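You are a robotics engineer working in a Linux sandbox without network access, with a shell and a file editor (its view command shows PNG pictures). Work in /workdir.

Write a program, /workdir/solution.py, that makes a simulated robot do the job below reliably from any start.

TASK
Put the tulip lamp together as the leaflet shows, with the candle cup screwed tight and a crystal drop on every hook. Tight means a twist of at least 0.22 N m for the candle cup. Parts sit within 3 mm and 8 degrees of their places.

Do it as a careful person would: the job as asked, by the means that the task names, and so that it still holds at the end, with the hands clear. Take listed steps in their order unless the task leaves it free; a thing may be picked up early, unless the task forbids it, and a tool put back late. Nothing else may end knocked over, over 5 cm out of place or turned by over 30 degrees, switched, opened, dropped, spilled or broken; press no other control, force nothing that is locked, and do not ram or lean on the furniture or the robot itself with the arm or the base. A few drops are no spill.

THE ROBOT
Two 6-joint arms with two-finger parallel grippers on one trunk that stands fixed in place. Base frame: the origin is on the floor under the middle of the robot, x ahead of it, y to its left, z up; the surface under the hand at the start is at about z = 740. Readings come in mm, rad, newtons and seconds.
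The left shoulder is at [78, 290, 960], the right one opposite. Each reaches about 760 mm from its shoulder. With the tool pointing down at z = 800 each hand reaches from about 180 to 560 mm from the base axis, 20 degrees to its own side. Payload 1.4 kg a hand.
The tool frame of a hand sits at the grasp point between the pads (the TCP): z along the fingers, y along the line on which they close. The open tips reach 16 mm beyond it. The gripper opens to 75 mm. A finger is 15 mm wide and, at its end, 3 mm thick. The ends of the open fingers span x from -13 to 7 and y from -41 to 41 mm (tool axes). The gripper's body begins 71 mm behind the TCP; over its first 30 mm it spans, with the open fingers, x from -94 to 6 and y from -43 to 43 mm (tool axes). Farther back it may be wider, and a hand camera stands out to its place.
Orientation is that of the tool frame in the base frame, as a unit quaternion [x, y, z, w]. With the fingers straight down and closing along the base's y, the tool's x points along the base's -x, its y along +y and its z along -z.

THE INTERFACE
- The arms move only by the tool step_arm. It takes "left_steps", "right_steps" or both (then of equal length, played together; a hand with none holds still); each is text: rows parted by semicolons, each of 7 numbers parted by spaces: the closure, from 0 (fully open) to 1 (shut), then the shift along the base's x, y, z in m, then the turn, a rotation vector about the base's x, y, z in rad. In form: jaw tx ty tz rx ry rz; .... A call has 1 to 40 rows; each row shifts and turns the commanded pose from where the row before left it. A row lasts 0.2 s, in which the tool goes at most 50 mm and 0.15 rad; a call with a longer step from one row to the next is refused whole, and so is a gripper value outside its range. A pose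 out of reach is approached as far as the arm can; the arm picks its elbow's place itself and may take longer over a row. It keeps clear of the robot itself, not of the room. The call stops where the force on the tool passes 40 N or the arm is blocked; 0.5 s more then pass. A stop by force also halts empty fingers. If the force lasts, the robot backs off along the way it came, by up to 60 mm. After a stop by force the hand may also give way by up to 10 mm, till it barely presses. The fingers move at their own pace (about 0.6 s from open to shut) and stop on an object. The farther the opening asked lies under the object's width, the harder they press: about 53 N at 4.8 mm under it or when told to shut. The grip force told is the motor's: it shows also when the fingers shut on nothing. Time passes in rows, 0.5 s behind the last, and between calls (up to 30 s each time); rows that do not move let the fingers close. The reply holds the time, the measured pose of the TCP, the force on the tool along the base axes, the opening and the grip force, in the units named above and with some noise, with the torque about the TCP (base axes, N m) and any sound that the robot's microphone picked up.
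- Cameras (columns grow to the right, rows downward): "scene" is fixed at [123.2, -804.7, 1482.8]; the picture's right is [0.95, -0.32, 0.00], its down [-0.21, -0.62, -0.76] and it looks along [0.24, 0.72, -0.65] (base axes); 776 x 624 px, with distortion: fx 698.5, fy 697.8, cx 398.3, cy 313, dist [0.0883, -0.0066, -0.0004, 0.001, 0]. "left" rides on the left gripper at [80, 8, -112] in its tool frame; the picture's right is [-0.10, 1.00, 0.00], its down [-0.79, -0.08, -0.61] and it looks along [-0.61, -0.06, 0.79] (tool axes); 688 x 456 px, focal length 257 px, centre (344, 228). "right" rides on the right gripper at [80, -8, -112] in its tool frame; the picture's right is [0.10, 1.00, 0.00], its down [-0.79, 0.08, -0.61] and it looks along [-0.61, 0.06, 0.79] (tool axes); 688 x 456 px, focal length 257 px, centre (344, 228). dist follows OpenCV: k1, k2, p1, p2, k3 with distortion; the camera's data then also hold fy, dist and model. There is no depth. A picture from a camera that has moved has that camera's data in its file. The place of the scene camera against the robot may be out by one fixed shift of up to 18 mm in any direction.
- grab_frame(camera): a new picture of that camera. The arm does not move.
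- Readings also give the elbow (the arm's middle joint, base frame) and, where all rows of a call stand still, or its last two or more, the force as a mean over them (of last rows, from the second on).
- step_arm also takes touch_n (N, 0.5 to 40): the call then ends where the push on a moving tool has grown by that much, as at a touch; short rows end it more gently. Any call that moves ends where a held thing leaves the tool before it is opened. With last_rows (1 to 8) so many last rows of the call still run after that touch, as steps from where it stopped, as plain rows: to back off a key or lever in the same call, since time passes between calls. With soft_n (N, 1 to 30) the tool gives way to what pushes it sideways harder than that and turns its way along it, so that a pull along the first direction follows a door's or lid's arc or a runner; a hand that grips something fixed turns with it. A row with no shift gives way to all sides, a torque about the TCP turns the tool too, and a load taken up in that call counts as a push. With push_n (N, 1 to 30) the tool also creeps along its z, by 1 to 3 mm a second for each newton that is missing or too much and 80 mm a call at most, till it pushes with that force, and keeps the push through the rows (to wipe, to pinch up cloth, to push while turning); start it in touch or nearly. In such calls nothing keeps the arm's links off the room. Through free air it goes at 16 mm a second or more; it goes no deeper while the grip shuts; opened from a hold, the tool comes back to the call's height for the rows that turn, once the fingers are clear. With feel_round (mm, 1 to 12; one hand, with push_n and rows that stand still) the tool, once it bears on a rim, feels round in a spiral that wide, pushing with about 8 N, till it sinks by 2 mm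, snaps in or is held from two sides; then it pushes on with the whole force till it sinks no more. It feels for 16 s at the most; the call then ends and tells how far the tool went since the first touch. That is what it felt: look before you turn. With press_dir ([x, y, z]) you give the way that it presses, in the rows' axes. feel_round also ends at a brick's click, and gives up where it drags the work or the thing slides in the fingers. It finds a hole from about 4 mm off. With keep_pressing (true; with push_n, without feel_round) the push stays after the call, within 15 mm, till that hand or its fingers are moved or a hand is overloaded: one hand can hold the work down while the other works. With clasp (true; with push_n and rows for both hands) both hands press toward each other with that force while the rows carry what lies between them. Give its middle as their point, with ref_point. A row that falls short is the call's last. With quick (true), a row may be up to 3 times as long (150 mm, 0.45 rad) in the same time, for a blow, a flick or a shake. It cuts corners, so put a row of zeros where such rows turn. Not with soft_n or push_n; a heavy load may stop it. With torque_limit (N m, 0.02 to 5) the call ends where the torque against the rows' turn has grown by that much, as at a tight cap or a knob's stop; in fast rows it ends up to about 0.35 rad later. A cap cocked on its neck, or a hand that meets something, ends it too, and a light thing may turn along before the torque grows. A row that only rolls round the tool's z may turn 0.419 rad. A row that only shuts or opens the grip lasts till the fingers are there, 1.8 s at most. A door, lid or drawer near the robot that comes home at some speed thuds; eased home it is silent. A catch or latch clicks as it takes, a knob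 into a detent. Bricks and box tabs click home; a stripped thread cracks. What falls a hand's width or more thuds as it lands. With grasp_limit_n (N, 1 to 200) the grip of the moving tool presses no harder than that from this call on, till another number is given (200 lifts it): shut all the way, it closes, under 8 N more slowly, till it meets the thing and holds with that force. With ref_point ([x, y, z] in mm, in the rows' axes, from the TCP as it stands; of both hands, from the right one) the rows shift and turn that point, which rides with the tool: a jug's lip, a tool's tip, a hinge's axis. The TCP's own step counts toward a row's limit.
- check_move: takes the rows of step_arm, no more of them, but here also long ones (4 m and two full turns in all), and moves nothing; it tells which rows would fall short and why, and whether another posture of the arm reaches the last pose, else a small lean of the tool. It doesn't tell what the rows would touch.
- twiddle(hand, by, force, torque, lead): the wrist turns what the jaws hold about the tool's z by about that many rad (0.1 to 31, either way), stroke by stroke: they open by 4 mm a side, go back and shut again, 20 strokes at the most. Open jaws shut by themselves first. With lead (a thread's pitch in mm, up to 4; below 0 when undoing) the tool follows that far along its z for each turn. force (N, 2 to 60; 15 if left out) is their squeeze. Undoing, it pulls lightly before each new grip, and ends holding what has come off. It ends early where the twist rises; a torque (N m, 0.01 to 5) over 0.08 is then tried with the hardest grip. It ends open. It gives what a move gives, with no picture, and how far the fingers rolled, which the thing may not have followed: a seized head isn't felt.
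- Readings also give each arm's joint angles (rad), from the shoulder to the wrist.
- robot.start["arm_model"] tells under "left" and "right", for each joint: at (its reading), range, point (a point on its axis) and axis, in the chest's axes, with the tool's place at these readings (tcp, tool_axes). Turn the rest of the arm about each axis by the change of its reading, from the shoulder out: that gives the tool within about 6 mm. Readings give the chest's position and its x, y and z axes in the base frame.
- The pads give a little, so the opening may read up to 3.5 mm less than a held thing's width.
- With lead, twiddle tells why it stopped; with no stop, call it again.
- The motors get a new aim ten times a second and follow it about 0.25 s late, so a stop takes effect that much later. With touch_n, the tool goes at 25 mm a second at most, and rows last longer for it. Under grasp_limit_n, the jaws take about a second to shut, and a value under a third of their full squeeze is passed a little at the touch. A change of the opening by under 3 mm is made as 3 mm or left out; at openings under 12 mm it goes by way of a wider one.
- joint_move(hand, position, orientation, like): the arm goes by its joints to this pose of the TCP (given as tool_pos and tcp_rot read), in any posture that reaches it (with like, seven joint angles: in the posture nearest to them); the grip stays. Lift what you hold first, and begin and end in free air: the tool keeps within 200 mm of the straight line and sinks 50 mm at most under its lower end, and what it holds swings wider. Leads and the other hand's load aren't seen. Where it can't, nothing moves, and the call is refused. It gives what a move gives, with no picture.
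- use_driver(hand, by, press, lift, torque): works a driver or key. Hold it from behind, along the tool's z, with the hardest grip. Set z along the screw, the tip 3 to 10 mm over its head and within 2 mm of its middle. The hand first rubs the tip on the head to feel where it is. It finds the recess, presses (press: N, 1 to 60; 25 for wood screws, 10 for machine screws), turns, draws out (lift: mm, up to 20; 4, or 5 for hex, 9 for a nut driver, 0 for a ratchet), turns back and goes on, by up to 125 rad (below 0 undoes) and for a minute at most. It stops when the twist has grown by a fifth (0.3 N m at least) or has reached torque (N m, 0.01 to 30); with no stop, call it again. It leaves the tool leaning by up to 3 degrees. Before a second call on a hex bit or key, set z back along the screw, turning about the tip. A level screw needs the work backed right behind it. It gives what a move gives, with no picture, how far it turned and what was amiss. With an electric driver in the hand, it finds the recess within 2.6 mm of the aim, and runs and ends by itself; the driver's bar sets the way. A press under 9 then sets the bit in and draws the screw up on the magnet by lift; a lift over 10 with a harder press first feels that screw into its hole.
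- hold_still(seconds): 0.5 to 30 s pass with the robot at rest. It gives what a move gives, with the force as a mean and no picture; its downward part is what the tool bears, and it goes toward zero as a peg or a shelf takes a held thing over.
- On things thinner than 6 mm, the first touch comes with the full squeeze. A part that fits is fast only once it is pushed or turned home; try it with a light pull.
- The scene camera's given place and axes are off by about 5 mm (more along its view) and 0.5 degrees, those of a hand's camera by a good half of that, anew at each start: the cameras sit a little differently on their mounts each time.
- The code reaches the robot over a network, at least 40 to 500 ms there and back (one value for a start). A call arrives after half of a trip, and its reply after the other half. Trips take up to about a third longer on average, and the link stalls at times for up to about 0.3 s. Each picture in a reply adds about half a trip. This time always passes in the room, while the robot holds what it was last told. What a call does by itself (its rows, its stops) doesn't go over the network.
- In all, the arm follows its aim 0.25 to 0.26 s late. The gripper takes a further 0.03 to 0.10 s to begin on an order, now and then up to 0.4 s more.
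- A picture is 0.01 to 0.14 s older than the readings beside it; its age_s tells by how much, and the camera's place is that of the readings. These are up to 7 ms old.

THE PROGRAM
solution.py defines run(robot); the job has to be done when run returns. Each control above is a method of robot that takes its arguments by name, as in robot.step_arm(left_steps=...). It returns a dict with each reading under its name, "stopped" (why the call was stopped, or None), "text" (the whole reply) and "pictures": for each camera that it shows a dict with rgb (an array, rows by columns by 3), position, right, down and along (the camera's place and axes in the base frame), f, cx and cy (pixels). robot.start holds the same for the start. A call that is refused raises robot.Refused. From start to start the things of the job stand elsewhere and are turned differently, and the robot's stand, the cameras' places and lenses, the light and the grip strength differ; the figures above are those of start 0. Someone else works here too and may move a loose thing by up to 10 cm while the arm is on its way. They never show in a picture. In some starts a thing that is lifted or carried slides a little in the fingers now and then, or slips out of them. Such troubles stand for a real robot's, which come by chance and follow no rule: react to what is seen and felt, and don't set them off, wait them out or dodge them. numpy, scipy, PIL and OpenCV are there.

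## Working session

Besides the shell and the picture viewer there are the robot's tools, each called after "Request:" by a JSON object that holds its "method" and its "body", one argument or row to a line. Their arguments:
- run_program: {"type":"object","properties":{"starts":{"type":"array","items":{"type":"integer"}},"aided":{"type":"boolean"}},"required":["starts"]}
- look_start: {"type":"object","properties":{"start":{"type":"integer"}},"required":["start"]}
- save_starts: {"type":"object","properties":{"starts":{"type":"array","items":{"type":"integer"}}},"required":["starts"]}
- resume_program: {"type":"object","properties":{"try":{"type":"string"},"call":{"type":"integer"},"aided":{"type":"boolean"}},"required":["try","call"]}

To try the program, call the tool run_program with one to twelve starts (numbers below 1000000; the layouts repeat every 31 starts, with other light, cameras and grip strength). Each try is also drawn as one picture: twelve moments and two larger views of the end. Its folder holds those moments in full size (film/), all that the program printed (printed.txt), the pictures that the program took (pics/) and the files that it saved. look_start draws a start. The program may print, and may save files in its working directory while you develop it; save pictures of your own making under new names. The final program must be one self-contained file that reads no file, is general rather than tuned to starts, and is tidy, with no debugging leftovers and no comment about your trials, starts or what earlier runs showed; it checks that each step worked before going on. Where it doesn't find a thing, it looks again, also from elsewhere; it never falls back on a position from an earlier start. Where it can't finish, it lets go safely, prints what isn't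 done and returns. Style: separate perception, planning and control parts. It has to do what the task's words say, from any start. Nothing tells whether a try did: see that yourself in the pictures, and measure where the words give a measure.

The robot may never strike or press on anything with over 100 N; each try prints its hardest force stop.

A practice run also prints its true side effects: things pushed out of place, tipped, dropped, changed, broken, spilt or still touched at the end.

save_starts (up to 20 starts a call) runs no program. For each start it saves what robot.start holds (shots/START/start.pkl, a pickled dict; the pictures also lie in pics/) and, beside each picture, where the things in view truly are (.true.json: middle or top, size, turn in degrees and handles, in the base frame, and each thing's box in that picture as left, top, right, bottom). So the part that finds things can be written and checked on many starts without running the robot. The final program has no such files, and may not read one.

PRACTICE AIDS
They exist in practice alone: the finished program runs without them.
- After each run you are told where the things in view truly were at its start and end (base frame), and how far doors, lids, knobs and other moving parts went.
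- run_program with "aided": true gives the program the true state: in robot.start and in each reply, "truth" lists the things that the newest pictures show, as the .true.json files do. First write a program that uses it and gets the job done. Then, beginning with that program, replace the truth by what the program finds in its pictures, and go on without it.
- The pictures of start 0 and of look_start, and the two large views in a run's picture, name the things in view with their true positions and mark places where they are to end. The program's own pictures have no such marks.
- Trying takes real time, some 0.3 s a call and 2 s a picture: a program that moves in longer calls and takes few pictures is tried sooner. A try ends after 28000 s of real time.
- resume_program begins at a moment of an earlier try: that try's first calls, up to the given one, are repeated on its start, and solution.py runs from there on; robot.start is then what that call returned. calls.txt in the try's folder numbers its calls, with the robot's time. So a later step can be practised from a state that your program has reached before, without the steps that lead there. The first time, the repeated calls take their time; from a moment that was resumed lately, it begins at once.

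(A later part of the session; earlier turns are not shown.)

```bash
cd /workdir; grep -n "hang drop" runs/038_start2/log.txt | head; W=230 tools/lg 038_start2 75 nudge | head -75
```

```text
360: 268   541s  122c hang drop 6
395: 297   624s  158c hang drop 5
466: 351   751s  193c hang drop 5
484: 362   772s  200c hang drop 5
519: 393   835s  221c hang drop 5
 333   724s  185c   search_in_hand INHAND drop 5 False 0.42
 333   724s  185c  look LR fo:64/1214 di:67/525 ra:77/310 st:58/163 dr5:41/313 dr6:81/291 | drop 5 eye r61.7 side1.2 z6.2 lean1.5 c[ 37.6 -47.5] z68.4 TRUE c[ 37. -49.] z40.0 t5 ft0
 334   726s  185c  follow R miss[ 0.6 -0.9 -2.1] q[ 0  2  2 -3  9  0] F[2 1 0] 
 334   726s  185c  let_go R dish [..6]
 337   730s  185c   follow R miss[ 1.  -0.   2.1] q[ 0 -2 -7  8  3 -5] F[-1  0  0] 
 339   730s  186c  look LR fo:56/1599 di:49/888 ra:77/310 st:64/178 dr5:26/383 dr6:78/265 
 339   730s  186c  !! hang the drop 5 doesn't hang on its hook
 339   730s  186c PRINT Trouble: the drop 5 doesn't hang on its hook
 339   730s  186c recover drop 5
 339   730s  186c  back_out
 341   733s  186c  seek drop 5
 341   733s  186c   park L
 342   738s  186c    follow L miss[-1.   0.7  1.3] q[-1  1 -6  8  4  0] F[ 0 -1 -1] 
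 343   742s  187c   follow R miss[ 0.1 -0.2 -1.4] q[-1 11 -9  9  0 -1] F[-1  0  1] 
 346   742s  189c   relocate drop 5 True [ 471. -427.  745.]
 346   742s  190c  seek foot
 347   749s  190c   follow L miss[-0.5 -1.2 -0.2] q[ 5 -2  4 -4  2  0] F[0 0 0] 
 348   751s  191c   follow R miss[-0.5 -1.2  0.5] q[ 0 -2 -3 10  1  1] F[ 0  1 -1] 
 351   751s  192c   relocate foot True [285. 109. 740.]
 351   751s  193c hang drop 5
 351   751s  193c  make_handy drop 5
 351   751s  193c   !! make_handy the drop 5 is out of reach
 351   751s  193c  !! hang the drop 5 is out of reach
 351   751s  193c PRINT Trouble: the drop 5 is out of reach
 351   751s  193c recover drop 5
 351   751s  193c  back_out
 353   756s  193c  seek drop 5
 354   760s  193c   follow R miss[-1.4  0.5  0.4] q[-3 -2  1  5 -9 -5] F[0 0 0] 
 357   760s  196c   relocate drop 5 True [ 551. -582.  746.]
 357   760s  197c  seek foot
 358   767s  197c   follow L miss[-1.  -1.1  0.7] q[ 9 -4  1  2  6  6] F[1 1 0] 
 359   772s  198c   follow R miss[-0.3 -0.8 -0.4] q[ 3  2 -2  6  6 -3] F[0 0 0] 
 362   772s  199c   relocate foot True [285. 109. 740.]
 362   772s  200c hang drop 5
 362   772s  200c  make_handy drop 5
 362   772s  204c   !! make_handy the drop 5 is out of reach
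 362   772s  204c  !! hang the drop 5 is out of reach
 362   772s  204c PRINT Trouble: the drop 5 is out of reach
 362   772s  204c recover drop 5
 362   772s  204c  back_out
 364   780s  204c  seek drop 5
 364   780s  204c   park L
 365   782s  204c    follow L miss[-0.8  1.1  1.5] q[-7 -2 -5  6 -3 -7] F[ 0  0 -1] 
 366   787s  204c   follow R miss[-0.7 -0.7 -0.8] q[-5  2  0  1 -8 -5] F[0 1 0] 
 369   787s  207c   relocate drop 5 False [ 552. -582.  745.]
 369   787s  207c   views_from [..4]
 369   787s  207c    park R
 370   793s  207c     follow R miss[-0.  -1.4  0.7] q[-3  1 -4  2  2 -9] F[ 0  0 -1] 
 371   796s  207c    follow L miss[ 0.8 -0.4 -0.6] q[ 1  8 -6  3  3  1] F[0 1 0] 
 373   799s  207c    follow L miss[ 0.7  0.9 -0. ] q[ -2   7 -10   7  -2  -6] F[-2  0  0] 
 375   801s  207c    follow L miss[-0.8 -0.3 -0.2] q[3 0 0 4 5 6] F[-1 -1 -1] 
 377   804s  207c    follow L miss[-1.9  0.4 -0.3] q[ -7 -12  10  -4  -5 -11] F[0 0 0] 
 378   804s  207c    park L
 379   806s  207c     follow L miss[-2.  -1.1 -0.7] q[ 2 -8 10 -1  3  4] F[1 0 0] 
 380   809s  207c    follow R miss[-0.7  0.5  0.7] q[ 2  3 -6  7  0  4] F[ 0 -1 -1] 
 382   811s  207c    follow R miss[ 0.2 -1.2  0.2] q[-3  3 -6  5  1 -1] F[-1  0  0] 
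 384   814s  207c    follow R miss[ 0.1 -0.5 -1.4] q[-4 -2  8 -7 -4  0] F[0 0 0] 
 386   817s  207c    follow R miss[-0.2 -0.6  0. ] q[-1 -2  2 -2  2 -5] F[ 0 -1  0] 
 388   817s  216c   relocate drop 5 True [349.  34. 746.]
 388   817s  218c  seek foot
 389   831s  219c   follow L miss[-0.9 -0.9 -0.4] q[ 8 -1  3 -1  6  6] F[ 0 -1  1] 
 390   835s  219c   follow R miss[-2.1  0.2 -1.3] q[5 2 2 0 1 6] F[ 0 -1 -1] 
 393   835s  220c   relocate foot True [285. 109. 740.]
 393   835s  221c hang drop 5
 393   835s  221c  make_handy drop 5
 393   835s  230c   !! make_handy the drop 5 is out of reach
 393   835s  230c  !! hang the drop 5 is out of reach
 393   835s  230c PRINT Trouble: the drop 5 is out of reach
 393   835s  230c PRINT Not done: hang the drops
 393   835s  230c leave
 393   835s  230c  back_out
 395   848s  230c  park L
 396   851s  230c   follow L miss[-0.5  0.4  0.1] q[-4 -3  2 -1 -2  0] F[ 0  0 -1] 
 396   851s  230c  park R
 397   855s  230c   follow R miss[-0.2 -1.3  1.3] q[-4  1 -6  5  2 -4] F[ 0  0 -1] 
```

```bash
cd /workdir && sed -n 360,445p runs/038_start2/log.txt | grep -v nudge | sed "s/ bias.*F\[/ F[/" | cut -c1-260
```

```text
 268   541s  122c hang drop 6
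 268   541s  122c  make_handy drop 6
 268   541s  140c  turn_lamp 0.00
 268   541s  140c  pick_up drop 6
 268   541s  144c   approach drop 6 Pick(right,tilt55,az0) [..1]
 269   573s  144c    jaws R (30,) -> 30.2
 270   577s  144c    follow R miss[-1.4  0.9  0. ] q[ 2 -5  5  2  4  3] F[-1  0  1] 
 271   577s  144c    look R ra:72/908 dr5:74/153 dr6:79/169 | cup[ -0.3   0.1 139.8] lean0.3 TRUE c[0. 0.] z140.0 t0 ft0
 272   580s  144c    follow R miss[-1.2  0.6 -0.2] q[ 0 -3  4  1 -1 -2] F[ 1 -1  0] 
 273   580s  144c    look R ra:69/956 dr4:67/153 dr5:73/181 dr6:73/199 | cup[ -0.3   0.1 139.8] lean0.3 TRUE c[0. 0.] z140.0 t0 ft0
 274   582s  144c    follow R miss[-0.6 -0.5 -1. ] q[-3  1 -4 11 -4 -3] F[0 0 0] 
 274   582s  144c    trim R 1.23
 275   583s  144c   jaws R (0, 25) -> 14.7
 276   585s  144c   follow R miss[ 0.4 -0.5  2.5] q[-1 -7  1 -1  0  0] F[0 0 0] 
 276   585s  144c LETTING FALL drop 6 [ 473.  -429.1  774.5]
 279   590s  144c   follow R miss[ 0.4 -0.3  2.2] q[ 0 -6  2 -1  0  0] F[ 0 -1  0] 
 280   590s  145c    search_in_hand INHAND drop 6 True 0.31
 280   590s  145c   look R ra:71/776 dr4:67/155 dr5:75/182 dr6:43/266 | drop 6 eye r565.5 side-155.0 z-48.4 lean13.6 c[ 182.  -535.9] z20.8 TRUE c[ 184. -539.] z5.0 t4 ft0
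 280   590s  145c  park L [..14]
 281   594s  145c   follow L miss[-2.9  0.8 -0.8] q[ -6 -12  13  -4   1 -10] F[1 1 0] 
 282   602s  145c  follow R miss[-0.   0.9 -1.6] q[  0  11  -9   9  -7 -10] F[-1  0  0] 
 282   602s  145c  watch R arr Way0.0
 283   607s  147c   follow L miss[-0.8 -2.3 -0.7] q[  3  -4  13 -17  -8   7] F[-1  0  0] 
 285   607s  147c  look LR fo:65/878 di:54/314 ra:77/368 st:70/154 dr6:45/364 | drop 6 eye r94.5 side-0.3 z11.9 lean0.7 c[ 53.1 -78.2] z74.8 TRUE c[ 47. -71.] z63.0 t9 ft0
 286   610s  147c  follow R miss[0.  0.7 0.8] q[  1  -8  10 -16  -1   8] F[ 0  0 -1] 
 288   610s  148c   search_in_hand INHAND drop 6 True 0.42
 288   610s  148c  look LR fo:67/885 di:55/331 ra:77/366 st:71/166 dr6:61/406 | drop 6 eye r69.7 side2.2 z0.2 lean5.5 c[ 38.8 -58.6] z63.2 TRUE c[ 38. -57.] z63.0 t9 ft0
 288   610s  148c  trim R 12.03
 289   616s  148c  follow R miss[0.1 0.7 0.9] q[ 1  2 -6  5 -1  1] F[-1  0  0] 
 291   616s  149c  look LR fo:64/877 di:51/337 ra:75/367 st:70/187 dr6:72/410 | drop 6 eye r61.6 side-1.3 z2.8 lean5.0 c[ 32.1 -49.6] z65.7 TRUE c[ 32. -49.] z67.0 t8 ft0
 292   620s  149c  follow R miss[ 2.2  0.8 -0.5] q[-1  1 -1 -9  3 -3] F[0 0 0] 
 292   620s  149c  let_go R dish [..6]
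 293   621s  149c   jaws R (30,) -> 30.0
 295   624s  149c   follow R miss[-0.3 -0.9 -1.5] q[-1 -2 10 -9  0  6] F[0 1 0] 
 297   624s  149c  look LR fo:63/1363 di:56/725 ra:76/366 st:60/199 dr6:59/386 | drop 6 eye r56.9 side-0.9 z-2.5 lean3.4 c[ 33.4 -46.6] z60.2 TRUE c[ 34. -47.] z62.0 t4 ft0
 297   624s  158c hang drop 5
 297   624s  158c  make_handy drop 5
 297   624s  176c  turn_lamp 1.05
 297   624s  176c   get_round_cup 1.05
 297   624s  176c    turning ('left', 'tilt 0 start 350 stroke 60')
 297   624s  176c    approach foot Pick(left,tilt0,az0) [..4]
 298   652s  176c     jaws L (75,) -> 75.0
 298   652s  176c     park R [..36]
 299   657s  176c      follow R miss[-2.1 -0.   0.6] q[-5 -2  0  8 -2 -3] F[-1  0  0] 
 300   662s  176c     follow L miss[-0.4 -1.3  1.2] q[ 7  2 -7  5  5  3] F[ 1  0 -2] 
 301   662s  176c     look L fo:67/590 di:82/221 ra:75/160 cu:64/242 | drop 6 eye r56.8 side-0.9 z-2.5 lean3.4 c[ 33.2 -46.6] z60.2 TRUE c[ 34. -47.] z62.0 t4 ft0
 302   664s  176c     follow L miss[-0.7 -0.4 -0.3] q[ 4  3 -2  4  3  1] F[0 0 0] 
 303   664s  177c     look L fo:67/646 di:73/205 ra:76/155 cu:70/287 | drop 6 eye r56.8 side-0.9 z-2.5 lean3.4 c[ 33.2 -46.6] z60.2 TRUE c[ 34. -47.] z62.0 t4 ft0
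 304   666s  177c     follow L miss[-0.3 -0.9 -0. ] q[ 5  1 -2  1  4  3] F[-1 -1  0] 
 304   666s  177c     trim L 0.84
 305   667s  177c   jaws L (0,) -> 53.9
 306   672s  177c   follow L miss[ 0.5  0.5 -0.4] q[  4   3  -1   3   6 -23] F[ 2 -2  2] 
 306   672s  177c   release_cup L -1.05
 307   673s  177c    jaws L (75,) -> 74.9
 309   676s  177c   follow L miss[ 1.4 -3.5  1.5] q[  5   7 -15   2   0   0] F[-1  0 -1] 
 309   676s  177c  pick_up drop 5
 309   676s  180c   approach drop 5 Pick(right,tilt55,az0) [..1]
 310   679s  180c    jaws R (30,) -> 30.0
 311   684s  180c    follow R miss[-1.5  1.2 -0.7] q[ 3 -3  4  3  1  3] F[-1  0  0] 
 312   684s  180c    look R ra:69/791 dr4:67/153 dr5:70/169 | drop 6 eye r56.8 side-0.9 z-2.5 lean3.3 c[-21.5 -53. ] z60.2 TRUE c[-23. -54.] z62.0 t2 ft0
 313   686s  180c    follow R miss[-1.1 -0.8 -0.4] q[-2 -2  0  8  1  1] F[ 0 -1  0] 
 314   686s  180c    look R ra:72/845 dr4:77/181 dr5:74/199 | drop 6 eye r56.8 side-0.9 z-2.5 lean3.4 c[-21.5 -53. ] z60.2 TRUE c[-23. -54.] z62.0 t2 ft0
 315   688s  180c    follow R miss[ 0.7 -1.2  0.5] q[-3  0 -3  3  0  1] F[-1  1  0] 
 315   688s  180c    trim R 1.34
 316   690s  180c   jaws R (0, 25) -> 14.7
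 317   692s  180c   follow R miss[ 0.9 -0.6  3. ] q[-2 -8  0  1 -3  0] F[ 1  0 -1] 
 317   692s  180c LETTING FALL drop 5 [ 483.5 -359.4  774. ]
 320   696s  180c   follow R miss[ 0.7 -0.2  2.7] q[ 0 -8  0  3  1  0] F[0 0 0] 
 321   696s  181c    search_in_hand INHAND drop 5 False 0.43
 321   696s  181c   look R ra:70/640 dr4:74/182 dr5:43/256 | drop 5 eye r508.9 side-128.9 z-29.0 lean2.1 c[ 199.3 -469.2] z34.8 TRUE c[ 198. -472.] z4.0 t5 ft0
 321   696s  181c  park L [..14]
 322   700s  181c   follow L miss[-2.6  0.1 -0.4] q[ -4 -11  11  -2   1  -3] F[ 0 -1  0] 
 323   708s  181c  follow R miss[-0.3  1.5 -2.4] q[ 2  6  2 -8 -4 -1] F[-2  0 -1] 
 323   708s  181c  watch R arr Way0.0
 324   713s  182c   follow L miss[-0.6 -1.6 -1.2] q[  2  -3  12 -15  -5   5] F[ 1  0 -1] 
 326   713s  183c   search_in_hand INHAND drop 5 True 0.37
 326   713s  184c  look LR fo:64/1136 di:62/491 ra:75/310 dr5:48/309 dr6:70/263 | drop 5 eye r91.0 side-1.1 z13.6 lean1.5 c[ 55.3 -72.6] z75.9 TRUE c[ 56. -75.] z48.0 t7 ft0
 327   718s  184c  follow R miss[-0.9  0.7  0.5] q[  3  -8  10 -13   2   7] F[1 1 0] 
 329   718s  184c   search_in_hand INHAND drop 5 False 0.43
 329   718s  184c  look LR fo:63/1178 di:63/514 ra:77/310 st:53/155 dr5:43/330 dr6:78/276 | drop 5 eye r77.7 side1.2 z12.1 lean1.9 c[ 47.9 -61.6] z74.3 TRUE c[ 47. -64.] z46.0 t7 ft0
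 330   720s  184c  trim R 0.11
 331   724s  184c  follow R miss[-1.9  0.5 -1.6] q[ 3  0  8 -9 -1  9] F[2 0 0] 
 333   724s  185c   search_in_hand INHAND drop 5 False 0.42
 333   724s  185c  look LR fo:64/1214 di:67/525 ra:77/310 st:58/163 dr5:41/313 dr6:81/291 | drop 5 eye r61.7 side1.2 z6.2 lean1.5 c[ 37.6 -47.5] z68.4 TRUE c[ 37. -49.] z40.0 t5 ft0
 334   726s  185c  follow R miss[ 0.6 -0.9 -2.1] q[ 0  2  2 -3  9  0] F[2 1 0] 
```

```bash
cd /workdir && f(){ grep -v -e nudge -e ' follow ' -e jaws -e ' park ' -e 'trim' | sed "s/ bias.*F\[/ F[/" | cut -c1-${W:-200}; }; echo ---3; awk '/LETTING FALL cup/{p=1} p' runs/038_start3/log.txt | f | head -42; echo ...; awk '/LETTING FALL drop/{p=1} p' runs/038_start3/log.txt | f | head -24
```

```text
---3
 203   365s  101c LETTING FALL cup [405.5 366.1 768.6]
 206   370s  101c    !! pick_up the cup slipped out
 206   370s  101c   !! bring the cup slipped out
 206   370s  101c  !! fit the cup slipped out
 206   370s  101c PRINT Trouble: the cup slipped out
 206   370s  101c recover cup
 206   370s  101c  back_out
 209   374s  101c  seek cup
 214   382s  105c    search cup True [401. 366.]
 214   382s  105c   relocate cup True [401. 366. 749.]
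 214   382s  105c  seek foot
 219   396s  107c    search foot True [442. -58.]
 219   396s  107c   relocate foot True [442. -58. 740.]
 219   396s  108c fit cup
 219   396s  108c  bring cup
 219   396s  108c   make_handy cup
 219   396s  109c   pick_up cup
 219   396s  110c    approach cup Pick(left,tilt30,az180) [..1]
 222   404s  110c     look L cu:76/220 | stem[ 0.6  0.4 29.2] lean0.1 TRUE c[1. 0.] z30.0 t0 ft0
 224   407s  110c     look L cu:29/242 | stem[ 0.6  0.4 29.2] lean0.1 TRUE c[1. 0.] z30.0 t0 ft0
 224   407s  110c     !! approach the cup isn't where it was
 224   407s  110c    !! pick_up the cup isn't where it was
 224   407s  110c   !! bring the cup isn't where it was
 224   407s  110c  !! fit the cup isn't where it was
 224   407s  110c PRINT Trouble: the cup isn't where it was
 224   407s  110c recover cup
 224   407s  110c  back_out
 227   412s  110c  seek cup
 232   419s  112c    search cup True [401. 366.]
 232   419s  112c   relocate cup True [401. 366. 749.]
 232   419s  113c  seek foot
 237   431s  115c    search foot True [442. -58.]
 237   431s  115c   relocate foot True [442. -58. 740.]
 237   431s  115c fit cup
 237   431s  115c  bring cup
 237   431s  115c   make_handy cup
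 237   431s  116c   pick_up cup
 237   431s  117c    approach cup Pick(left,tilt30,az180) [..1]
 240   440s  117c     look L cu:75/220 | stem[ 0.6  0.4 28.8] lean0.2 TRUE c[1. 0.] z30.0 t0 ft0
 242   442s  118c     look L cu:30/242 | stem[ 0.6  0.4 28.8] lean0.2 TRUE c[1. 0.] z30.0 t0 ft0
 242   442s  118c     !! approach the cup isn't where it was
 242   442s  118c    !! pick_up the cup isn't where it was
...
 348   721s  162c LETTING FALL drop 3 [ 413.7 -297.1  774.9]
 351   726s  162c   !! pick_up the drop 3 slipped out
 351   726s  162c  !! hang the drop 3 slipped out
 351   726s  162c PRINT Trouble: the drop 3 slipped out
 351   726s  162c recover drop 3
 351   726s  162c  back_out
 354   731s  162c  seek drop 3
 358   735s  164c   relocate drop 3 True [ 413. -297.  744.]
 358   735s  165c  seek foot
 363   745s  167c    search foot True [436. -45.]
 363   745s  167c   relocate foot True [436. -45. 740.]
 363   745s  167c hang drop 3
 363   745s  167c  make_handy drop 3
 363   745s  168c   !! make_handy the drop 3 is out of reach
 363   745s  168c  !! hang the drop 3 is out of reach
 363   745s  168c PRINT Trouble: the drop 3 is out of reach
 363   745s  168c recover drop 3
 363   745s  168c  back_out
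 365   749s  168c  seek drop 3
 369   752s  169c   relocate drop 3 True [ 412. -298.  744.]
 369   752s  170c  seek foot
 373   758s  172c    search foot True [436. -45.]
 373   758s  172c   relocate foot True [436. -45. 740.]
 373   758s  172c hang drop 3
```

```bash
cd /workdir && f(){ grep -v -e nudge -e ' follow ' -e jaws -e ' park ' -e 'trim' | sed "s/ bias.*F\[/ F[/" | cut -c1-${W:-200}; }; echo ---4; awk '/LETTING FALL stem/{p=1} p' runs/038_start4/log.txt | f | head -24; echo ---10; awk '/LETTING FALL drop/{p=1} p' runs/038_start10/log.txt | f | head -64
```

```text
---4
  63   154s   79c LETTING FALL stem [622.5 101.7 764.9]
  66   159s   79c    !! pick_up the stem slipped out
  66   159s   79c   !! bring the stem slipped out
  66   159s   79c  !! fit the stem slipped out
  66   159s   79c PRINT Trouble: the stem slipped out
  66   159s   79c recover stem
  66   159s   79c  back_out
  68   161s   79c  seek stem
  72   164s   82c    search stem True [617. 150.]
  72   164s   82c   relocate stem True [617. 150. 759.]
  72   164s   82c  seek foot
  77   175s   85c    search foot True [457. -74.]
  77   175s   85c   relocate foot True [457. -74. 740.]
  77   175s   86c fit stem
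  77   175s   86c  bring stem
  77   175s   86c   make_handy stem
  77   175s  118c    !! make_handy the stem is out of reach
  77   175s  118c   !! bring the stem is out of reach
  77   175s  118c  !! fit the stem is out of reach
  77   175s  118c PRINT Trouble: the stem is out of reach
  77   175s  118c recover stem
  77   175s  118c  back_out
  79   208s  118c  seek stem
  83   212s  121c    search stem True [616. 151.]
---10
 262   582s  107c LETTING FALL drop 4 [ 479.3 -262.4  774.3]
 266   586s  107c   look R ra:74/763 dr4:49/248 dr5:77/187 dr6:71/155 | drop 4 eye r393.0 side-65.9 z-26.4 lean1.6 c[ 148.7 -363.4] z35.9 TRUE c[ 144. -364.] z6.0 t1 ft0
 268   595s  107c  watch R arr Way0.0
 271   604s  111c   search_in_hand INHAND drop 4 False 0.38
 271   604s  111c  look LR fo:34/817 sh:49/249 di:54/210 ra:28/210 dr4:38/309 dr5:26/10 dr6:28/53 | drop 4 eye r88.2 side0.2 z14.0 lean7.5 c[-43.3 -81.1] z76.8 TRUE c[-43. -88.] z45.0 t6 ft0
 271   604s  111c  !! hang the lamp has been moved
 271   604s  111c PRINT Trouble: the lamp has been moved
 271   604s  111c recover drop 4
 271   604s  111c  back_out
 275   608s  112c   search_in_hand INHAND drop 4 False 0.44
 275   608s  112c  look LR fo:35/815 sh:49/250 di:56/209 ra:29/204 dr4:44/317 dr5:28/10 dr6:26/46 | drop 4 eye r85.1 side1.2 z14.3 lean11.3 c[-42.7 -80. ] z77.9 TRUE c[-43. -88.] z46.0 t5 ft0
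 275   608s  112c  seek foot
 279   619s  115c    search foot False 
 279   619s  115c   relocate foot False [334. 103. 740.]
 279   619s  115c   views_from [..4]
 297   652s  118c    search foot True [334. 103.]
 297   652s  118c   relocate foot True [334. 103. 740.]
 297   652s  121c hang drop 4
 297   652s  121c  pick_up drop 4
 298   664s  121c  watch R arr Way0.0
 301   672s  125c   search_in_hand INHAND drop 4 False 0.37
 301   672s  125c  look LR fo:36/842 sh:50/255 di:54/238 ra:28/123 dr4:37/308 dr6:32/44 | drop 4 eye r94.9 side-0.9 z13.8 lean1.7 c[-45.5 -82.8] z76.0 TRUE c[-42. -85.] z43.0 t11 ft0
 301   672s  125c  !! hang the lamp has been moved
 301   672s  125c PRINT Trouble: the lamp has been moved
 301   672s  125c recover drop 4
 301   672s  125c  back_out
 305   676s  126c   search_in_hand INHAND drop 4 False 0.40
 305   676s  126c  look LR fo:36/843 sh:51/254 di:54/242 ra:26/142 dr4:39/306 dr6:23/56 | drop 4 eye r94.8 side-0.8 z14.3 lean1.8 c[-45.4 -82.9] z76.5 TRUE c[-42. -85.] z43.0 t11 ft0
 305   676s  126c  put_aside R
 305   676s  126c   set_down drop 4 R
 307   687s  127c     search_in_hand INHAND drop 4 False 0.22
 307   687s  127c    look R dr4:22/225 | drop 4 eye r198.2 side-40.1 z-91.2 lean89.1 c[  48.8 -164.2] z36.3 TRUE c[  24. -146.] z23.0 t81 ft0
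 309   692s  127c    let_go R None [..6]
 313   696s  128c     search drop 4 False 
 313   696s  128c    look R dr4:22/245 | cup[  0.3   0.3 139.4] lean0.5 TRUE c[0. 0.] z140.0 t0 ft0
 313   696s  128c    !! set_down the drop 4 isn't where it was put
 313   696s  128c   !! put_aside the drop 4 isn't where it was put
 313   696s  128c  !! recover the drop 4 isn't where it was put
 313   696s  128c PRINT Trouble: the drop 4 isn't where it was put
 313   696s  128c recover drop 4
 313   696s  128c  back_out
 315   700s  128c  seek drop 4
 319   705s  132c    search drop 4 True [324. -22.]
 319   705s  132c   relocate drop 4 True [324. -22. 745.]
 319   705s  133c  seek foot
 323   713s  135c    search foot False 
 323   713s  135c   relocate foot False [334. 103. 740.]
 323   713s  135c   views_from [..4]
 341   743s  139c    search foot True [334. 103.]
 341   743s  139c   relocate foot True [334. 103. 740.]
 341   743s  141c hang drop 4
 341   743s  141c  make_handy drop 4
 341   743s  147c  turn_lamp 0.00
 341   743s  147c  pick_up drop 4
 341   743s  148c   approach drop 4 Pick(right,tilt75,az-68) [..1]
 344   762s  149c    look R fo:71/247 st:23/38 dr4:80/223 | cup[  0.3   0.3 139.1] lean0.5 TRUE c[0. 0.] z140.0 t0 ft0
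 346   764s  149c    look R fo:70/237 st:4/21 dr4:80/253 | cup[  0.3   0.3 139.1] lean0.5 TRUE c[0. 0.] z140.0 t0 ft0
 349   770s  149c LETTING FALL drop 4 [323.6 -22.3 791.9]
 352   775s  149c   !! pick_up the drop 4 slipped out
 352   775s  149c  !! hang the drop 4 slipped out
 352   775s  149c PRINT Trouble: the drop 4 slipped out
 352   775s  149c PRINT Not done: hang the drops
 352   775s  149c leave
 352   775s  149c  back_out
```

```bash
cd /workdir && cat dev/ov.py | head -30; python3 dev/ov.py 038_start10 1 2 270 271 && sed -n 1,280p src/30_vision.py
```

```text
"ov.py run zoom cols call[,thing,radius][,raw]... -> view/m.png with the fitted outlines"
exec(open('/workdir/dev/off.py').read())
run=glob.glob('/workdir/runs/'+sys.argv[1]+'*')[0]; C={n:r for n,_,_,r in load_calls(run)}; ims=[]; z=float(sys.argv[2]); O={}
with open(run+'/overlays.pkl','rb') as f:
    while True:
        try: O.update({c:(p,m) for c,p,m in pickle.load(f)})
        except Exception: break
for a in sys.argv[4:]:
    n,*box=a.split(','); n=int(n); c,p=next(iter(C[n]['pictures'].items())); im=np.clip(cv2.imread(p['file'])*1.3,0,255).astype(np.uint8)
    im=cv2.resize(im,None,fx=z,fy=z,interpolation=cv2.INTER_CUBIC)
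    if n in O and 'raw' not in box:
        for name,px,ok in O[n][0]:
            for q,g in zip((px+.5)*z-.5,ok): cv2.circle(im,(int(round(q[0])),int(round(q[1]))),int(z>2.5),(0,255,0) if g else (255,80,0),-1)
    if box and box[0]!='raw':
        x,y=(O[n][1][box[0].replace('_',' ')]+.5)*z; r=int(int(box[1])*z); im=cv2.getRectSubPix(im,(2*r,2*r),(float(x),float(y)))
    im=np.ascontiguousarray(im[::-1,::-1] if c!='scene' else im); cv2.putText(im,f'{n}{c[0]}',(4,16),0,.5,(0,255,255)); ims.append(im)
cv2.imwrite('/workdir/view/m.png',montage(ims,int(sys.argv[3]),1))
# ======================================================================
# Perception: fitting shapes to the edges in pictures
# ======================================================================

class Unknowns:
    """Some numbers to be estimated, scaled so that each is a priori within about 1 of zero."""

    def __init__(self, count):
        self.value = np.zeros(count)


class Belief:
    """A joint Gaussian over the unknowns that outlast a picture."""

    def __init__(self):
        self.unknowns, self.covariance = [], np.zeros((0, 0))


class Frame:
    """An uncertain pose: a mean, relative to a parent, moved by a twist that is linear in unknowns."""

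    def __init__(self, mean, spread=(0,) * 6, parent=None, axes=None):
        self.seat(mean, spread, parent, axes)

    def seat(self, mean, spread, parent=None, axes=None):
        """Begin anew from this mean. The spread is of shifts and turns in `axes`, else in its own."""
        self.mean, self.parent = mean, parent
        self.basis = np.diag(np.asarray(spread, float))[:, np.flatnonzero(spread)]
        if axes is not None:
            self.basis = adjoint(inverse(mean) @ axes) @ self.basis
        self.unknowns = Unknowns(self.basis.shape[1])

    def local(self):
        twist = self.basis @ self.unknowns.value
        return self.mean @ pose(twist[:3], rotation(twist[3:]))

    def world(self):
        return self.local() if self.parent is None else self.parent.world() @ self.local()

    def all_unknowns(self):
        return [self.unknowns] + (self.parent.all_unknowns() if self.parent else [])

    def jacobian(self, columns, count):
        """How the unknowns move the frame, as twists about the origin of the base."""
        J = np.zeros((6, count)) if self.parent is None else self.parent.jacobian(columns, count)
        T = self.world()
        R = T[:3, :3] @ self.local()[:3, :3].T @ self.mean[:3, :3]
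        J[:, columns[self.unknowns]] += adjoint(pose(T[:3, 3], R)) @ self.basis
        return J


class Body:
    """A shape at a frame. One that isn't `fitted` only hides others."""

    def __init__(self, name, shape, frame, fitted=True):
        self.name, self.shape, self.frame, self.fitted = name, shape, frame, fitted


def ramp(x, low, high):
    return np.clip((x - low) / (high - low), 0, 1)


def camera_pose(picture):
    axes = np.transpose([picture["right"], picture["down"], picture["along"]])
    return pose(picture["position"], nearest_rotation(axes))


class View:
    """A picture from an ideal pinhole camera, with a map of each material in it."""

    def __init__(self, picture, frame=None):
        rgb = picture["rgb"]
        self.f, self.centre = picture["f"], np.array([picture["cx"], picture["cy"]])
        if picture.get("dist") is not None:
            given = np.array([[self.f, 0, picture["cx"]], [0, picture.get("fy", self.f), picture["cy"]], [0, 0, 1]])
            ideal = np.array([[self.f, 0, picture["cx"]], [0, self.f, picture["cy"]], [0, 0, 1]])
            rgb = cv2.undistort(rgb, given, np.asarray(picture["dist"], float), None, ideal)
        self.frame = frame or Frame(camera_pose(picture))
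        self.rgb = cv2.GaussianBlur(rgb.astype(np.float32), (0, 0), 0.6)
        self.corner = np.array(rgb.shape[1::-1]) - 1
        self.maps = self._materials()
        self.screens = []

    def _materials(self):
        smooth = cv2.GaussianBlur(self.rgb, (0, 0), 0.5) + 4
        light = smooth.mean(2)
        u, v = np.log(smooth[..., 0] / smooth[..., 1]), np.log(smooth[..., 1] / smooth[..., 2])
        table = (u > 0.24) & (u < 0.6) & (np.abs(v - 1.1 * u) < 0.15) & (light > 20)
        table_light = np.median(light[table]) if table.sum() > 2000 else 60.0
        maps = np.zeros((WALNUT + 1,) + light.shape, np.float32)
        maps[WALNUT] = table
        maps[RED] = ramp(u - v, 0.15, 0.6)
        maps[BRASS] = ramp(v - 1.15 * u, 0.08, 0.4)
        maps[PALE] = ramp(u + v, 0.62, 0.3) * ramp(light / table_light, 0.6, 1.0)
        maps[WAX] = ramp(2 * u - v, 0.25, 0.13) * ramp(v, 0.45, 0.3) * ramp(light / table_light, 0.45, 0.9)
        maps[GLASS] = ramp(u + v, 0.55, 0.15)
        maps[BEECH] = ramp(light / table_light, 0.7, 1.7) * ramp(u + v, 0.4, 0.55) * ramp(np.abs(v - 1.3 * u), 0.3, 0.15)
        maps[BLACK] = ramp(u + v, 0.5, 0.25) * ramp(light / table_light, 1.6, 1.1)
        return maps

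    def project(self, points):
        local = apply(inverse(self.frame.world()), points)
        depth = np.maximum(local[..., 2], 1e-3)
        return self.centre + self.f * local[..., :2] / depth[..., None] - 0.5, local[..., 2]

    def ray(self, pixel):
        T = self.frame.world()
        return T[:3, 3], T[:3, :3] @ np.r_[(pixel + 0.5 - self.centre) / self.f, 1]

    def on_level(self, pixel, z):
        eye, ray = self.ray(pixel)
        return eye + ray * (z - eye[2]) / min(ray[2], -1e-3)

    def visible_outline(self, body, others, spacing=3.0):
        """The part of a body's outline that shows, in its own frame, with pixels and normals."""
        T, eye = body.frame.world(), self.frame.world()[:3, 3]
        local_eye = apply(inverse(T), eye)
        scale = max(np.linalg.norm(local_eye - body.shape.middle), 80) / self.f
        lines = body.shape.outline(local_eye, spacing * scale)
        pixel, depth = self.project(apply(T, lines.point))
        lines = chosen(lines, (depth > 20) & (pixel > 3).all(1) & (pixel < self.corner - 3).all(1))
        world = apply(T, lines.point)
        pixel, depth = self.project(world)
        tangent = unit(self.project(apply(T, lines.point + 0.01 * unit(lines.along)))[0] - pixel)
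        normal = np.c_[tangent[:, 1], -tangent[:, 0]]
        outward = self.project(apply(T, lines.point + 0.01 * unit(lines.out)))[0] - pixel
        normal *= np.where((normal * outward).sum(1) < 0, -1, 1)[:, None]
        shows = ~body.shape.hides(local_eye, lines.point)
        for other in others + self.screens:
            if other is not body and shows.any():
                back = inverse(other.frame.world())
                shows[shows] = ~other.shape.hides(apply(back, eye), apply(back, world[shows]))
        return chosen(lines, shows), pixel[shows], normal[shows], (lines.radius * self.f / depth)[shows]

    def find_edges(self, lines, pixel, normal, half_width, reach):
        """Along each normal, the offset of the edge that best suits the materials, and its strength."""
        pad = 2 * int(np.ceil(half_width.max())) + 6
        steps = np.arange(-2 * reach - pad, 2 * reach + pad + 1) / 2
        track = pixel[:, None] + steps[:, None] * normal[:, None]
        sideways = np.c_[-normal[:, 1], normal[:, 0]][:, None]
        colour = np.mean([sample(self.rgb, track + k * sideways) for k in (-1, 0, 1)], axis=0)
        maps = np.array([sample(m, track) for m in self.maps[:WALNUT]])
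        rows = np.arange(len(pixel))
        inner, outer = maps[lines.inner, rows], maps[lines.outer, rows]
        slope = np.zeros_like(colour)
        slope[:, 1:-1] = colour[:, 2:] - colour[:, :-2]
        light = cv2.blur(colour.mean(2), (13, 1)) + 20

        def at(values, offset):
            index = np.arange(pad, len(steps) - pad) + np.reshape(offset, (-1, 1))
            return values[rows[:, None], index]
        wire = (half_width > 0)[:, None]
        w = np.maximum(np.round(2 * half_width), 2).astype(int)
        step = np.linalg.norm(at(slope, 0), axis=2)
        ridge = np.sqrt(np.maximum(-(at(slope, -w) * at(slope, w)).sum(2), 0))
        response = np.where(wire, ridge, step)
        change = np.maximum(at(inner, -4) - at(inner, 4), at(outer, 4) - at(outer, -4))
        blind = ((lines.inner == lines.outer) | (lines.inner == PLAIN))[:, None]
        suits = np.where(wire, at(inner, 0) - (at(inner, -w - 4) + at(inner, w + 4)) / 3, np.where(blind, 0.4, change))
        unsure = np.where(wire | (lines.inner == GLASS)[:, None], 1, np.minimum(at(inner, -4), at(inner, 4)))
        score = np.sqrt(np.minimum(response / at(light, 0), 0.5)) * (0.12 + 0.2 * unsure + np.maximum(suits, 0))
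        offsets = steps[pad:-pad]
        peaks = np.zeros(response.shape, bool)
        peaks[:, 1:-1] = (response[:, 1:-1] >= response[:, :-2]) & (response[:, 1:-1] > response[:, 2:])
        best = np.clip(np.argmax(peaks * score * np.exp(-0.7 * (offsets / reach) ** 2), 1), 1, len(offsets) - 2)
        a, b, c = (response[rows, best + k] for k in (-1, 0, 1))
        fine = np.clip(0.25 * (a - c) / np.minimum(a - 2 * b + c, -1e-6), -0.25, 0.25)
        return offsets[best] + fine, peaks[rows, best] * ramp(score[rows, best], 0.07, 0.25)


def sample(image, pixels):
    return cv2.remap(image, pixels.astype(np.float32), None, cv2.INTER_LINEAR, borderMode=cv2.BORDER_REPLICATE)


Match = namedtuple("Match", "view body point normal target strength")


class Support(namedtuple("Support", "found total")):
    """How many points of an outline lie on an edge, of how many in sight."""

    def share(self):
        return self.found / max(self.total, 1)

    def sure(self):
        return self.found >= 12 and self.share() > 0.4

    def doubtful(self):
        return self.total >= 10 and self.share() < 0.25


class Fit:
    """Moves cameras and bodies, within their priors, till the outlines lie on the pictures' edges."""

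    PIXEL_NOISE = 1.0

    def __init__(self, views, bodies, belief=None, earlier=None):
        """With an earlier fit that wasn't committed, this one goes on from the same prior."""
        self.views, self.bodies = views, bodies
        self.belief = belief or Belief()
        frames = [item.frame for view in views for item in [view] + view.screens] + [body.frame for body in bodies]
        self.columns, self.count = {}, 0
        for unknowns in self.belief.unknowns + [u for frame in frames for u in frame.all_unknowns()]:
            if unknowns not in self.columns:
                self.columns[unknowns] = slice(self.count, self.count + len(unknowns.value))
                self.count += len(unknowns.value)
        known = len(self.belief.covariance)
        self.initial = self.values()
        self.prior_mean = np.r_[(earlier or self).initial[:known], np.zeros(self.count - known)]
        self.prior = np.eye(self.count)
        self.prior[:known, :known] = np.linalg.inv(self.belief.covariance)
        self.matches, self.information = [], self.prior

    def values(self):
        return np.concatenate([unknowns.value for unknowns in self.columns])

    def assign(self, values):
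        for unknowns, columns in self.columns.items():
            unknowns.value = values[columns].copy()

    def undo(self):
        self.assign(self.initial)

    def commit(self, lasting):
        """Leave what was learnt about these unknowns in the belief."""
        kept = [unknowns for unknowns in self.columns if unknowns in lasting]
        index = np.concatenate([np.arange(self.count)[self.columns[unknowns]] for unknowns in kept])
        self.belief.unknowns, self.belief.covariance = kept, np.linalg.inv(self.information)[np.ix_(index, index)]

    def run(self, reaches=(8, 5, 3, 2)):
        for reach in reaches:
            self.match(reach)
            for scale in (0.5, 0.3, 0.2):
                self.step(max(scale * reach, 0.5))
        return self

    def match(self, reach):
        self.matches = []
        for view in self.views:
            for body in self.bodies:
                if body.fitted:
                    lines, pixel, normal, half_width = view.visible_outline(body, self.bodies)
                    if len(pixel) >= 4:
                        offset, strength = view.find_edges(lines, pixel, normal, half_width, reach)
                        self.matches.append(Match(view, body, lines.point, normal,
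                                                  pixel + offset[:, None] * normal, strength))

    @staticmethod
    def residuals(match):
        world = apply(match.body.frame.world(), match.point)
        pixel, depth = match.view.project(world)
        return ((pixel - match.target) * match.normal).sum(1), world, pixel, depth

    def step(self, scale):
        H, g = self.prior.copy(), self.prior @ (self.values() - self.prior_mean)
        frames = {item.frame for match in self.matches for item in (match.view, match.body)}
        jacobians = {frame: frame.jacobian(self.columns, self.count) for frame in frames}
        for match in self.matches:
            view = match.view
            error, world, pixel, depth = self.residuals(match)
            weight = match.strength / (1 + (error / scale / 2) ** 2) ** 2 / self.PIXEL_NOISE ** 2
            inward = -((pixel + 0.5 - view.centre) * match.normal).sum(1)
            pull = (np.c_[view.f * match.normal, inward] / depth[:, None]) @ view.frame.world()[:3, :3].T
            rows = np.c_[pull, np.cross(world, pull)]
            J = jacobians[match.body.frame] - jacobians[view.frame]
            used = np.flatnonzero(np.abs(J).any(0))
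            J = J[:, used]
            H[np.ix_(used, used)] += J.T @ (rows.T * weight @ rows) @ J
            g[used] += J.T @ (rows.T @ (weight * error))
        self.assign(self.values() - np.linalg.solve(H, g))
        self.information = H

    def support(self, body, view=None):
        found = total = 0
        for match in self.matches:
            if match.body is body and view in (None, match.view):
                found += (match.strength * (np.abs(self.residuals(match)[0]) < 1.2)).sum()
                total += len(match.strength)
        return Support(found, total)
```

View /workdir/view/m.png

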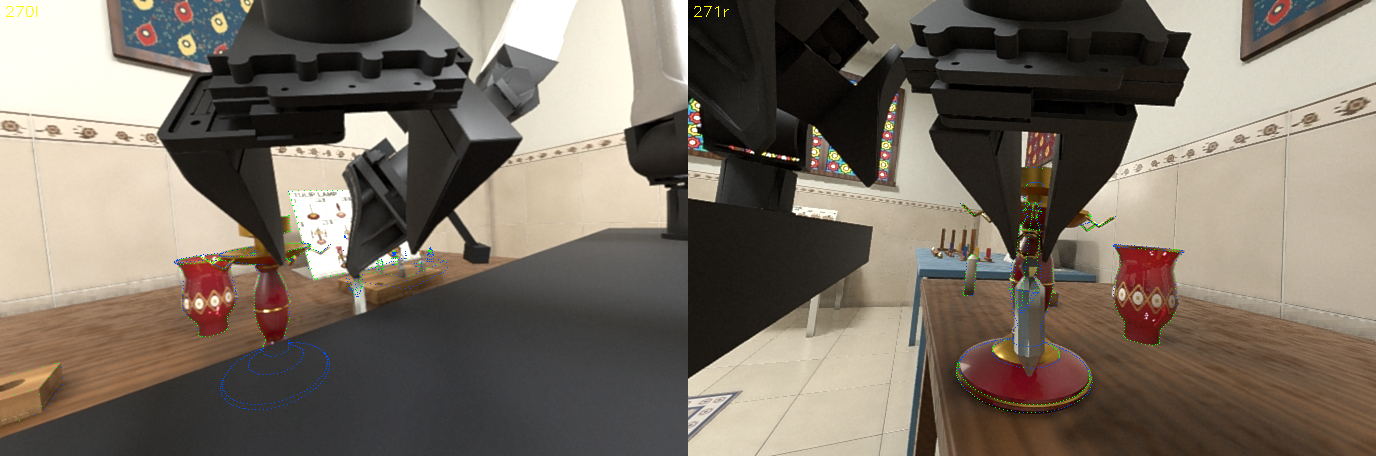

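```bash
cd /workdir && python3 dev/ov.py 038_start3 2 3 222,cup,90 224,cup,90 224,cup,90,raw; sed -n 1,174p src/35_search.py | head -180; grep -n "search cup\|look L cu" runs/038_start3/log.txt | cut -c1-100
```

```text
# ======================================================================
# Perception: searching the table for a kind of thing
# ======================================================================

# The main material, how far inside and outside of the silhouette to test it, the turn after
# which the thing looks the same, and the step in which turns are tried.
Looks = namedtuple("Looks", "material depth period step")
LOOKS = {
    "foot": Looks(RED, 9.0, 0, 0),
    "shade": Looks(RED, 7.0, 0, 0),
    "dish": Looks(BRASS, 7.0, 0, 0),
    "rack": Looks(BEECH, 11.0, 180 * DEG, 10 * DEG),
    "leaflet": Looks(PALE, 18.0, 360 * DEG, 7.5 * DEG),
    "stem": Looks(RED, 5.0, 0, 0),
    "cup": Looks(BRASS, 5.0, 0, 0),
    "block": Looks(BEECH, 7.0, 90 * DEG, 15 * DEG),
    "candle": Looks(WAX, 4.5, 0, 0),
}
DROP_LOOKS = Looks(GLASS, 4.0, 0, 0)
ELEVATION_STEP = 8 * DEG


def looks_of(kind, tilt):
    looks = LOOKS.get(kind, DROP_LOOKS)
    return looks._replace(period=360 * DEG, step=12 * DEG) if tilt % 180 else looks


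@lru_cache(maxsize=None)
def silhouette_taps(kind, tilt, elevation, bearing):
    """Pairs of points just inside and outside the silhouette, for an eye toward +x."""
    shape, looks, T = SHAPES[kind], looks_of(kind, tilt), upright(0, 0, -bearing, 0) @ resting(kind, tilt)
    eye = shape.middle + (350 + shape.size) * np.array([np.cos(elevation), 0, np.sin(elevation)]) @ T[:3, :3]
    lines = shape.outline(eye, shape.size / 10)
    lines = chosen(lines, (lines.inner != PLAIN) & (lines.radius == 0))
    across = unit(np.cross(lines.along, lines.point - eye))
    inner, outer = (np.r_[lines.point - side * across, lines.point + side * across] for side in (looks.depth, -looks.depth))
    good = shape.hides(eye, 3 * inner - 2 * eye) & ~shape.hides(eye, 3 * outer - 2 * eye)
    good = np.flatnonzero(good)[::max(good.sum() // 40, 1)]
    return tuple(apply(T, points[good]).astype(np.float32) for points in (inner, outer))


class Grid:
    """Places on the table at which things are looked for."""

    def __init__(self, low, high, spacing=6.0, z=TABLE_Z):
        self.spacing = spacing
        x, y = np.meshgrid(*(np.arange(a, b, spacing) for a, b in zip(low, high)), indexing="ij")
        self.shape = x.shape
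        self.points = np.c_[x.ravel(), y.ravel(), np.full(x.size, z)]

    def widened(self, scores, radius):
        """The best score within a radius of each place."""
        size = 2 * int(radius / self.spacing) + 1
        disc = cv2.getStructuringElement(cv2.MORPH_ELLIPSE, (size, size))
        return cv2.dilate(scores.reshape(self.shape), disc).ravel()

    def distances(self, point):
        return np.hypot(*(self.points[:, :2] - point[:2]).T)


class TableTop:
    """The extent of the table: the hull of the places where the pictures show its wood."""

    def __init__(self, views):
        self.grid = Grid((120, -760), (1120, 760), 8.0)
        votes = np.zeros(self.grid.shape)
        for view in views:
            pixels, depth = view.project(self.grid.points.reshape(self.grid.shape + (3,)))
            in_sight = (depth > 50) & (pixels > 0).all(2) & (pixels < view.corner).all(2)
            votes += in_sight * (sample(view.maps[WALNUT], pixels) - 0.7 * sample(view.maps[PALE], pixels))
        wood = cv2.morphologyEx(np.uint8(votes > 0.8), cv2.MORPH_OPEN, np.ones((5, 5)))
        patches = cv2.findContours(wood, cv2.RETR_EXTERNAL, cv2.CHAIN_APPROX_SIMPLE)[0]
        if not patches:
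            raise Trouble("the table isn't in sight")
        corners = max(patches, key=cv2.contourArea)[:, 0, ::-1] * self.grid.spacing + self.grid.points[0, :2]
        self.sides = ConvexHull(corners).equations

    def margin(self, points):
        """How far points lie within the table's edge."""
        return -(np.asarray(points)[..., :2] @ self.sides[:, :2].T + self.sides[:, 2]).max(-1)


def unexplained(view, material, others):
    """A material's map without what the hands and the other things put into it."""
    image = view.maps[material].copy()
    for body in list(others) + view.screens:
        for piece in body.shape.pieces * (body.name not in ("rack", "block")):
            pixels, depth = view.project(apply(body.frame.world(), piece.cloud(12.0)))
            if (depth > 20).sum() > 2:
                cv2.fillConvexPoly(image, cv2.convexHull(np.int32(pixels[depth > 20])), 0)
    return image


def material_at(view, image, places, toward, taps):
    """A material's map at these taps, for a thing at each place that faces `toward`."""
    camera = inverse(view.frame.world())
    axes = np.stack([toward, np.cross(UP, toward), np.broadcast_to(UP, toward.shape)], axis=1) @ camera[:3, :3].T
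    local = apply(camera, places).astype(np.float32)[:, None] + taps @ axes.astype(np.float32)
    pixels = view.f * local[..., :2] / np.maximum(local[..., 2:], 1) + (view.centre - 0.5).astype(np.float32)
    return cv2.remap(image, pixels, None, cv2.INTER_LINEAR, borderMode=cv2.BORDER_CONSTANT)


def score_places(view, kind, tilt, grid, free, others):
    """How well a thing resting at each place would explain the picture, and its best turn there."""
    looks, middles = looks_of(kind, tilt), grid.points + apply(resting(kind, tilt), SHAPES[kind].middle) * UP
    image = unexplained(view, looks.material, others) if tilt else view.maps[looks.material]
    sight = view.frame.world()[:3, 3] - middles
    toward = unit(sight * (1, 1, 0))
    bins = np.round(np.arcsin(unit(sight)[:, 2]) / ELEVATION_STEP).astype(int)
    pixel, depth = view.project(middles)
    border = SHAPES[kind].size * view.f / np.maximum(depth, 1)[:, None] / 2
    bins[~free | (depth < 90) | (pixel < -border).any(1) | (pixel > view.corner + border).any(1)] = 0
    scores, yaws = np.zeros(len(sight), np.float32), np.zeros(len(sight))
    bearings = np.arange(0, looks.period - 1e-6, looks.step) if looks.period else [0.0]
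    for elevation, bearing in product(np.unique(bins[bins > 0]), bearings):
        k = np.flatnonzero(bins == elevation)
        if kind == "leaflet":                                   # it faces the robot
            k = k[toward[k] @ level(bearing) > np.cos(40 * DEG)]
        if not len(k):
            continue
        inner, outer = silhouette_taps(kind, tilt, elevation * ELEVATION_STEP, bearing)
        k = k[material_at(view, image, grid.points[k], toward[k], inner[::5]).mean(1) > 0.25]
        if len(k):
            inside, outside = (material_at(view, image, grid.points[k], toward[k], taps) for taps in (inner, outer))
            score = (inside - outside).mean(1)
            better = score > scores[k]
            scores[k[better]] = score[better]
            yaws[k[better]] = np.arctan2(toward[k[better], 1], toward[k[better], 0]) - bearing
    return scores, yaws


def footprint_gaps(grid, kind, others):
    """For each place, how far a thing there would be from the other things."""
    radius = {"rack": 65.0, "leaflet": 60.0, "block": 30.0, "drop": 8.0}.get(kind) or SHAPES[kind].pieces[0].r.max()
    gaps = np.full(len(grid.points), np.inf)
    for body in others:
        local = apply(inverse(body.frame.world()), grid.points + 5 * UP)
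        gaps = np.minimum(gaps, body.shape.distance(local, within=radius) - radius)
    return gaps


Sighting = namedtuple("Sighting", "view pose score")


def find_on_table(views, kind, grid, table, others, doubt, tilt=0):
    """The sightings of a thing that agree best, in views whose cameras may be off by `doubt` mm."""
    gaps, height = footprint_gaps(grid, kind, others), grid.points[0, 2]
    free = (gaps > -8) & ((gaps < 0) | (height == TABLE_Z)) & (table.margin(grid.points) > (40 if kind == "leaflet" else -10))
    maps = [score_places(view, kind, tilt, grid, free, others) for view in views]
    votes = sum(grid.widened(np.maximum(scores - 0.2, 0) ** 2, doubt) for scores, _ in maps)
    near = grid.distances(grid.points[np.argmax(votes)]) <= doubt + grid.spacing
    sightings = []
    for view, (scores, yaws) in zip(views, maps):
        k = np.argmax(scores * near)
        if scores[k] > 0.3 and near[k]:
            sightings.append(Sighting(view, upright(*grid.points[k, :2], yaws[k], height), float(scores[k])))
    return sorted(sightings, key=lambda sighting: -sighting.score)


def hook_turn(views, dish):
    """The turn about its own axis that lays the hooks of a dish with this pose on brass."""
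    turns = np.arange(-30, 30, 2) * DEG
    wire = HOOK[1] + np.linspace(0, 0.9, 6)[:, None] * (HOOK[2] - HOOK[1])
    angles = (turns[:, None] + np.arange(6) * 60 * DEG)[..., None]
    points = np.stack(np.broadcast_arrays(np.cos(angles) * wire[:, 0], np.sin(angles) * wire[:, 0], wire[:, 1]), axis=-1)
    scores = np.zeros(len(turns))
    for view in views:
        brass = view.maps[BRASS]
        thin = cv2.GaussianBlur(brass - cv2.morphologyEx(brass, cv2.MORPH_OPEN, np.ones((9, 9))), (0, 0), 1.2)
        pixels = view.project(apply(dish, points.reshape(len(turns), -1, 3)))[0]
        scores += sample(thin, pixels).mean(1)
    return turns[np.argmax(scores)]


26:  23    32s   10c  search cup True [409. 367.]
47:  41    72s   30c  search cup True [407. 367.]
263: 197   356s  101c     look L cu:86/257 | stem[ 0.7  0.4 29.6] lean0.1 TRUE c[1. 0.] z30.0 t0 ft0
286: 214   382s  105c    search cup True [401. 366.]
300: 222   404s  110c     look L cu:76/220 | stem[ 0.6  0.4 29.2] lean0.1 TRUE c[1. 0.] z30.0 t0 ft0
302: 224   407s  110c     look L cu:29/242 | stem[ 0.6  0.4 29.2] lean0.1 TRUE c[1. 0.] z30.0 t0 ft0
317: 232   419s  112c    search cup True [401. 366.]
331: 240   440s  117c     look L cu:75/220 | stem[ 0.6  0.4 28.8] lean0.2 TRUE c[1. 0.] z30.0 t0 ft0
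333: 242   442s  118c     look L cu:30/242 | stem[ 0.6  0.4 28.8] lean0.2 TRUE c[1. 0.] z30.0 t0 ft0
348: 250   454s  120c    search cup True [402. 366.]
362: 258   475s  125c     look L cu:75/234 | stem[ 0.6  0.4 28.6] lean0.2 TRUE c[1. 0.] z30.0 t0 ft0
364: 260   477s  125c     look L cu:72/278 | stem[ 0.6  0.4 28.6] lean0.2 TRUE c[1. 0.] z30.0 t0 ft0
370: 265   484s  126c    look L cu:74/265 | cup[-42.4 423.9  36.9] lean51.6 TRUE c[-59. 421.] z9.0 t
```

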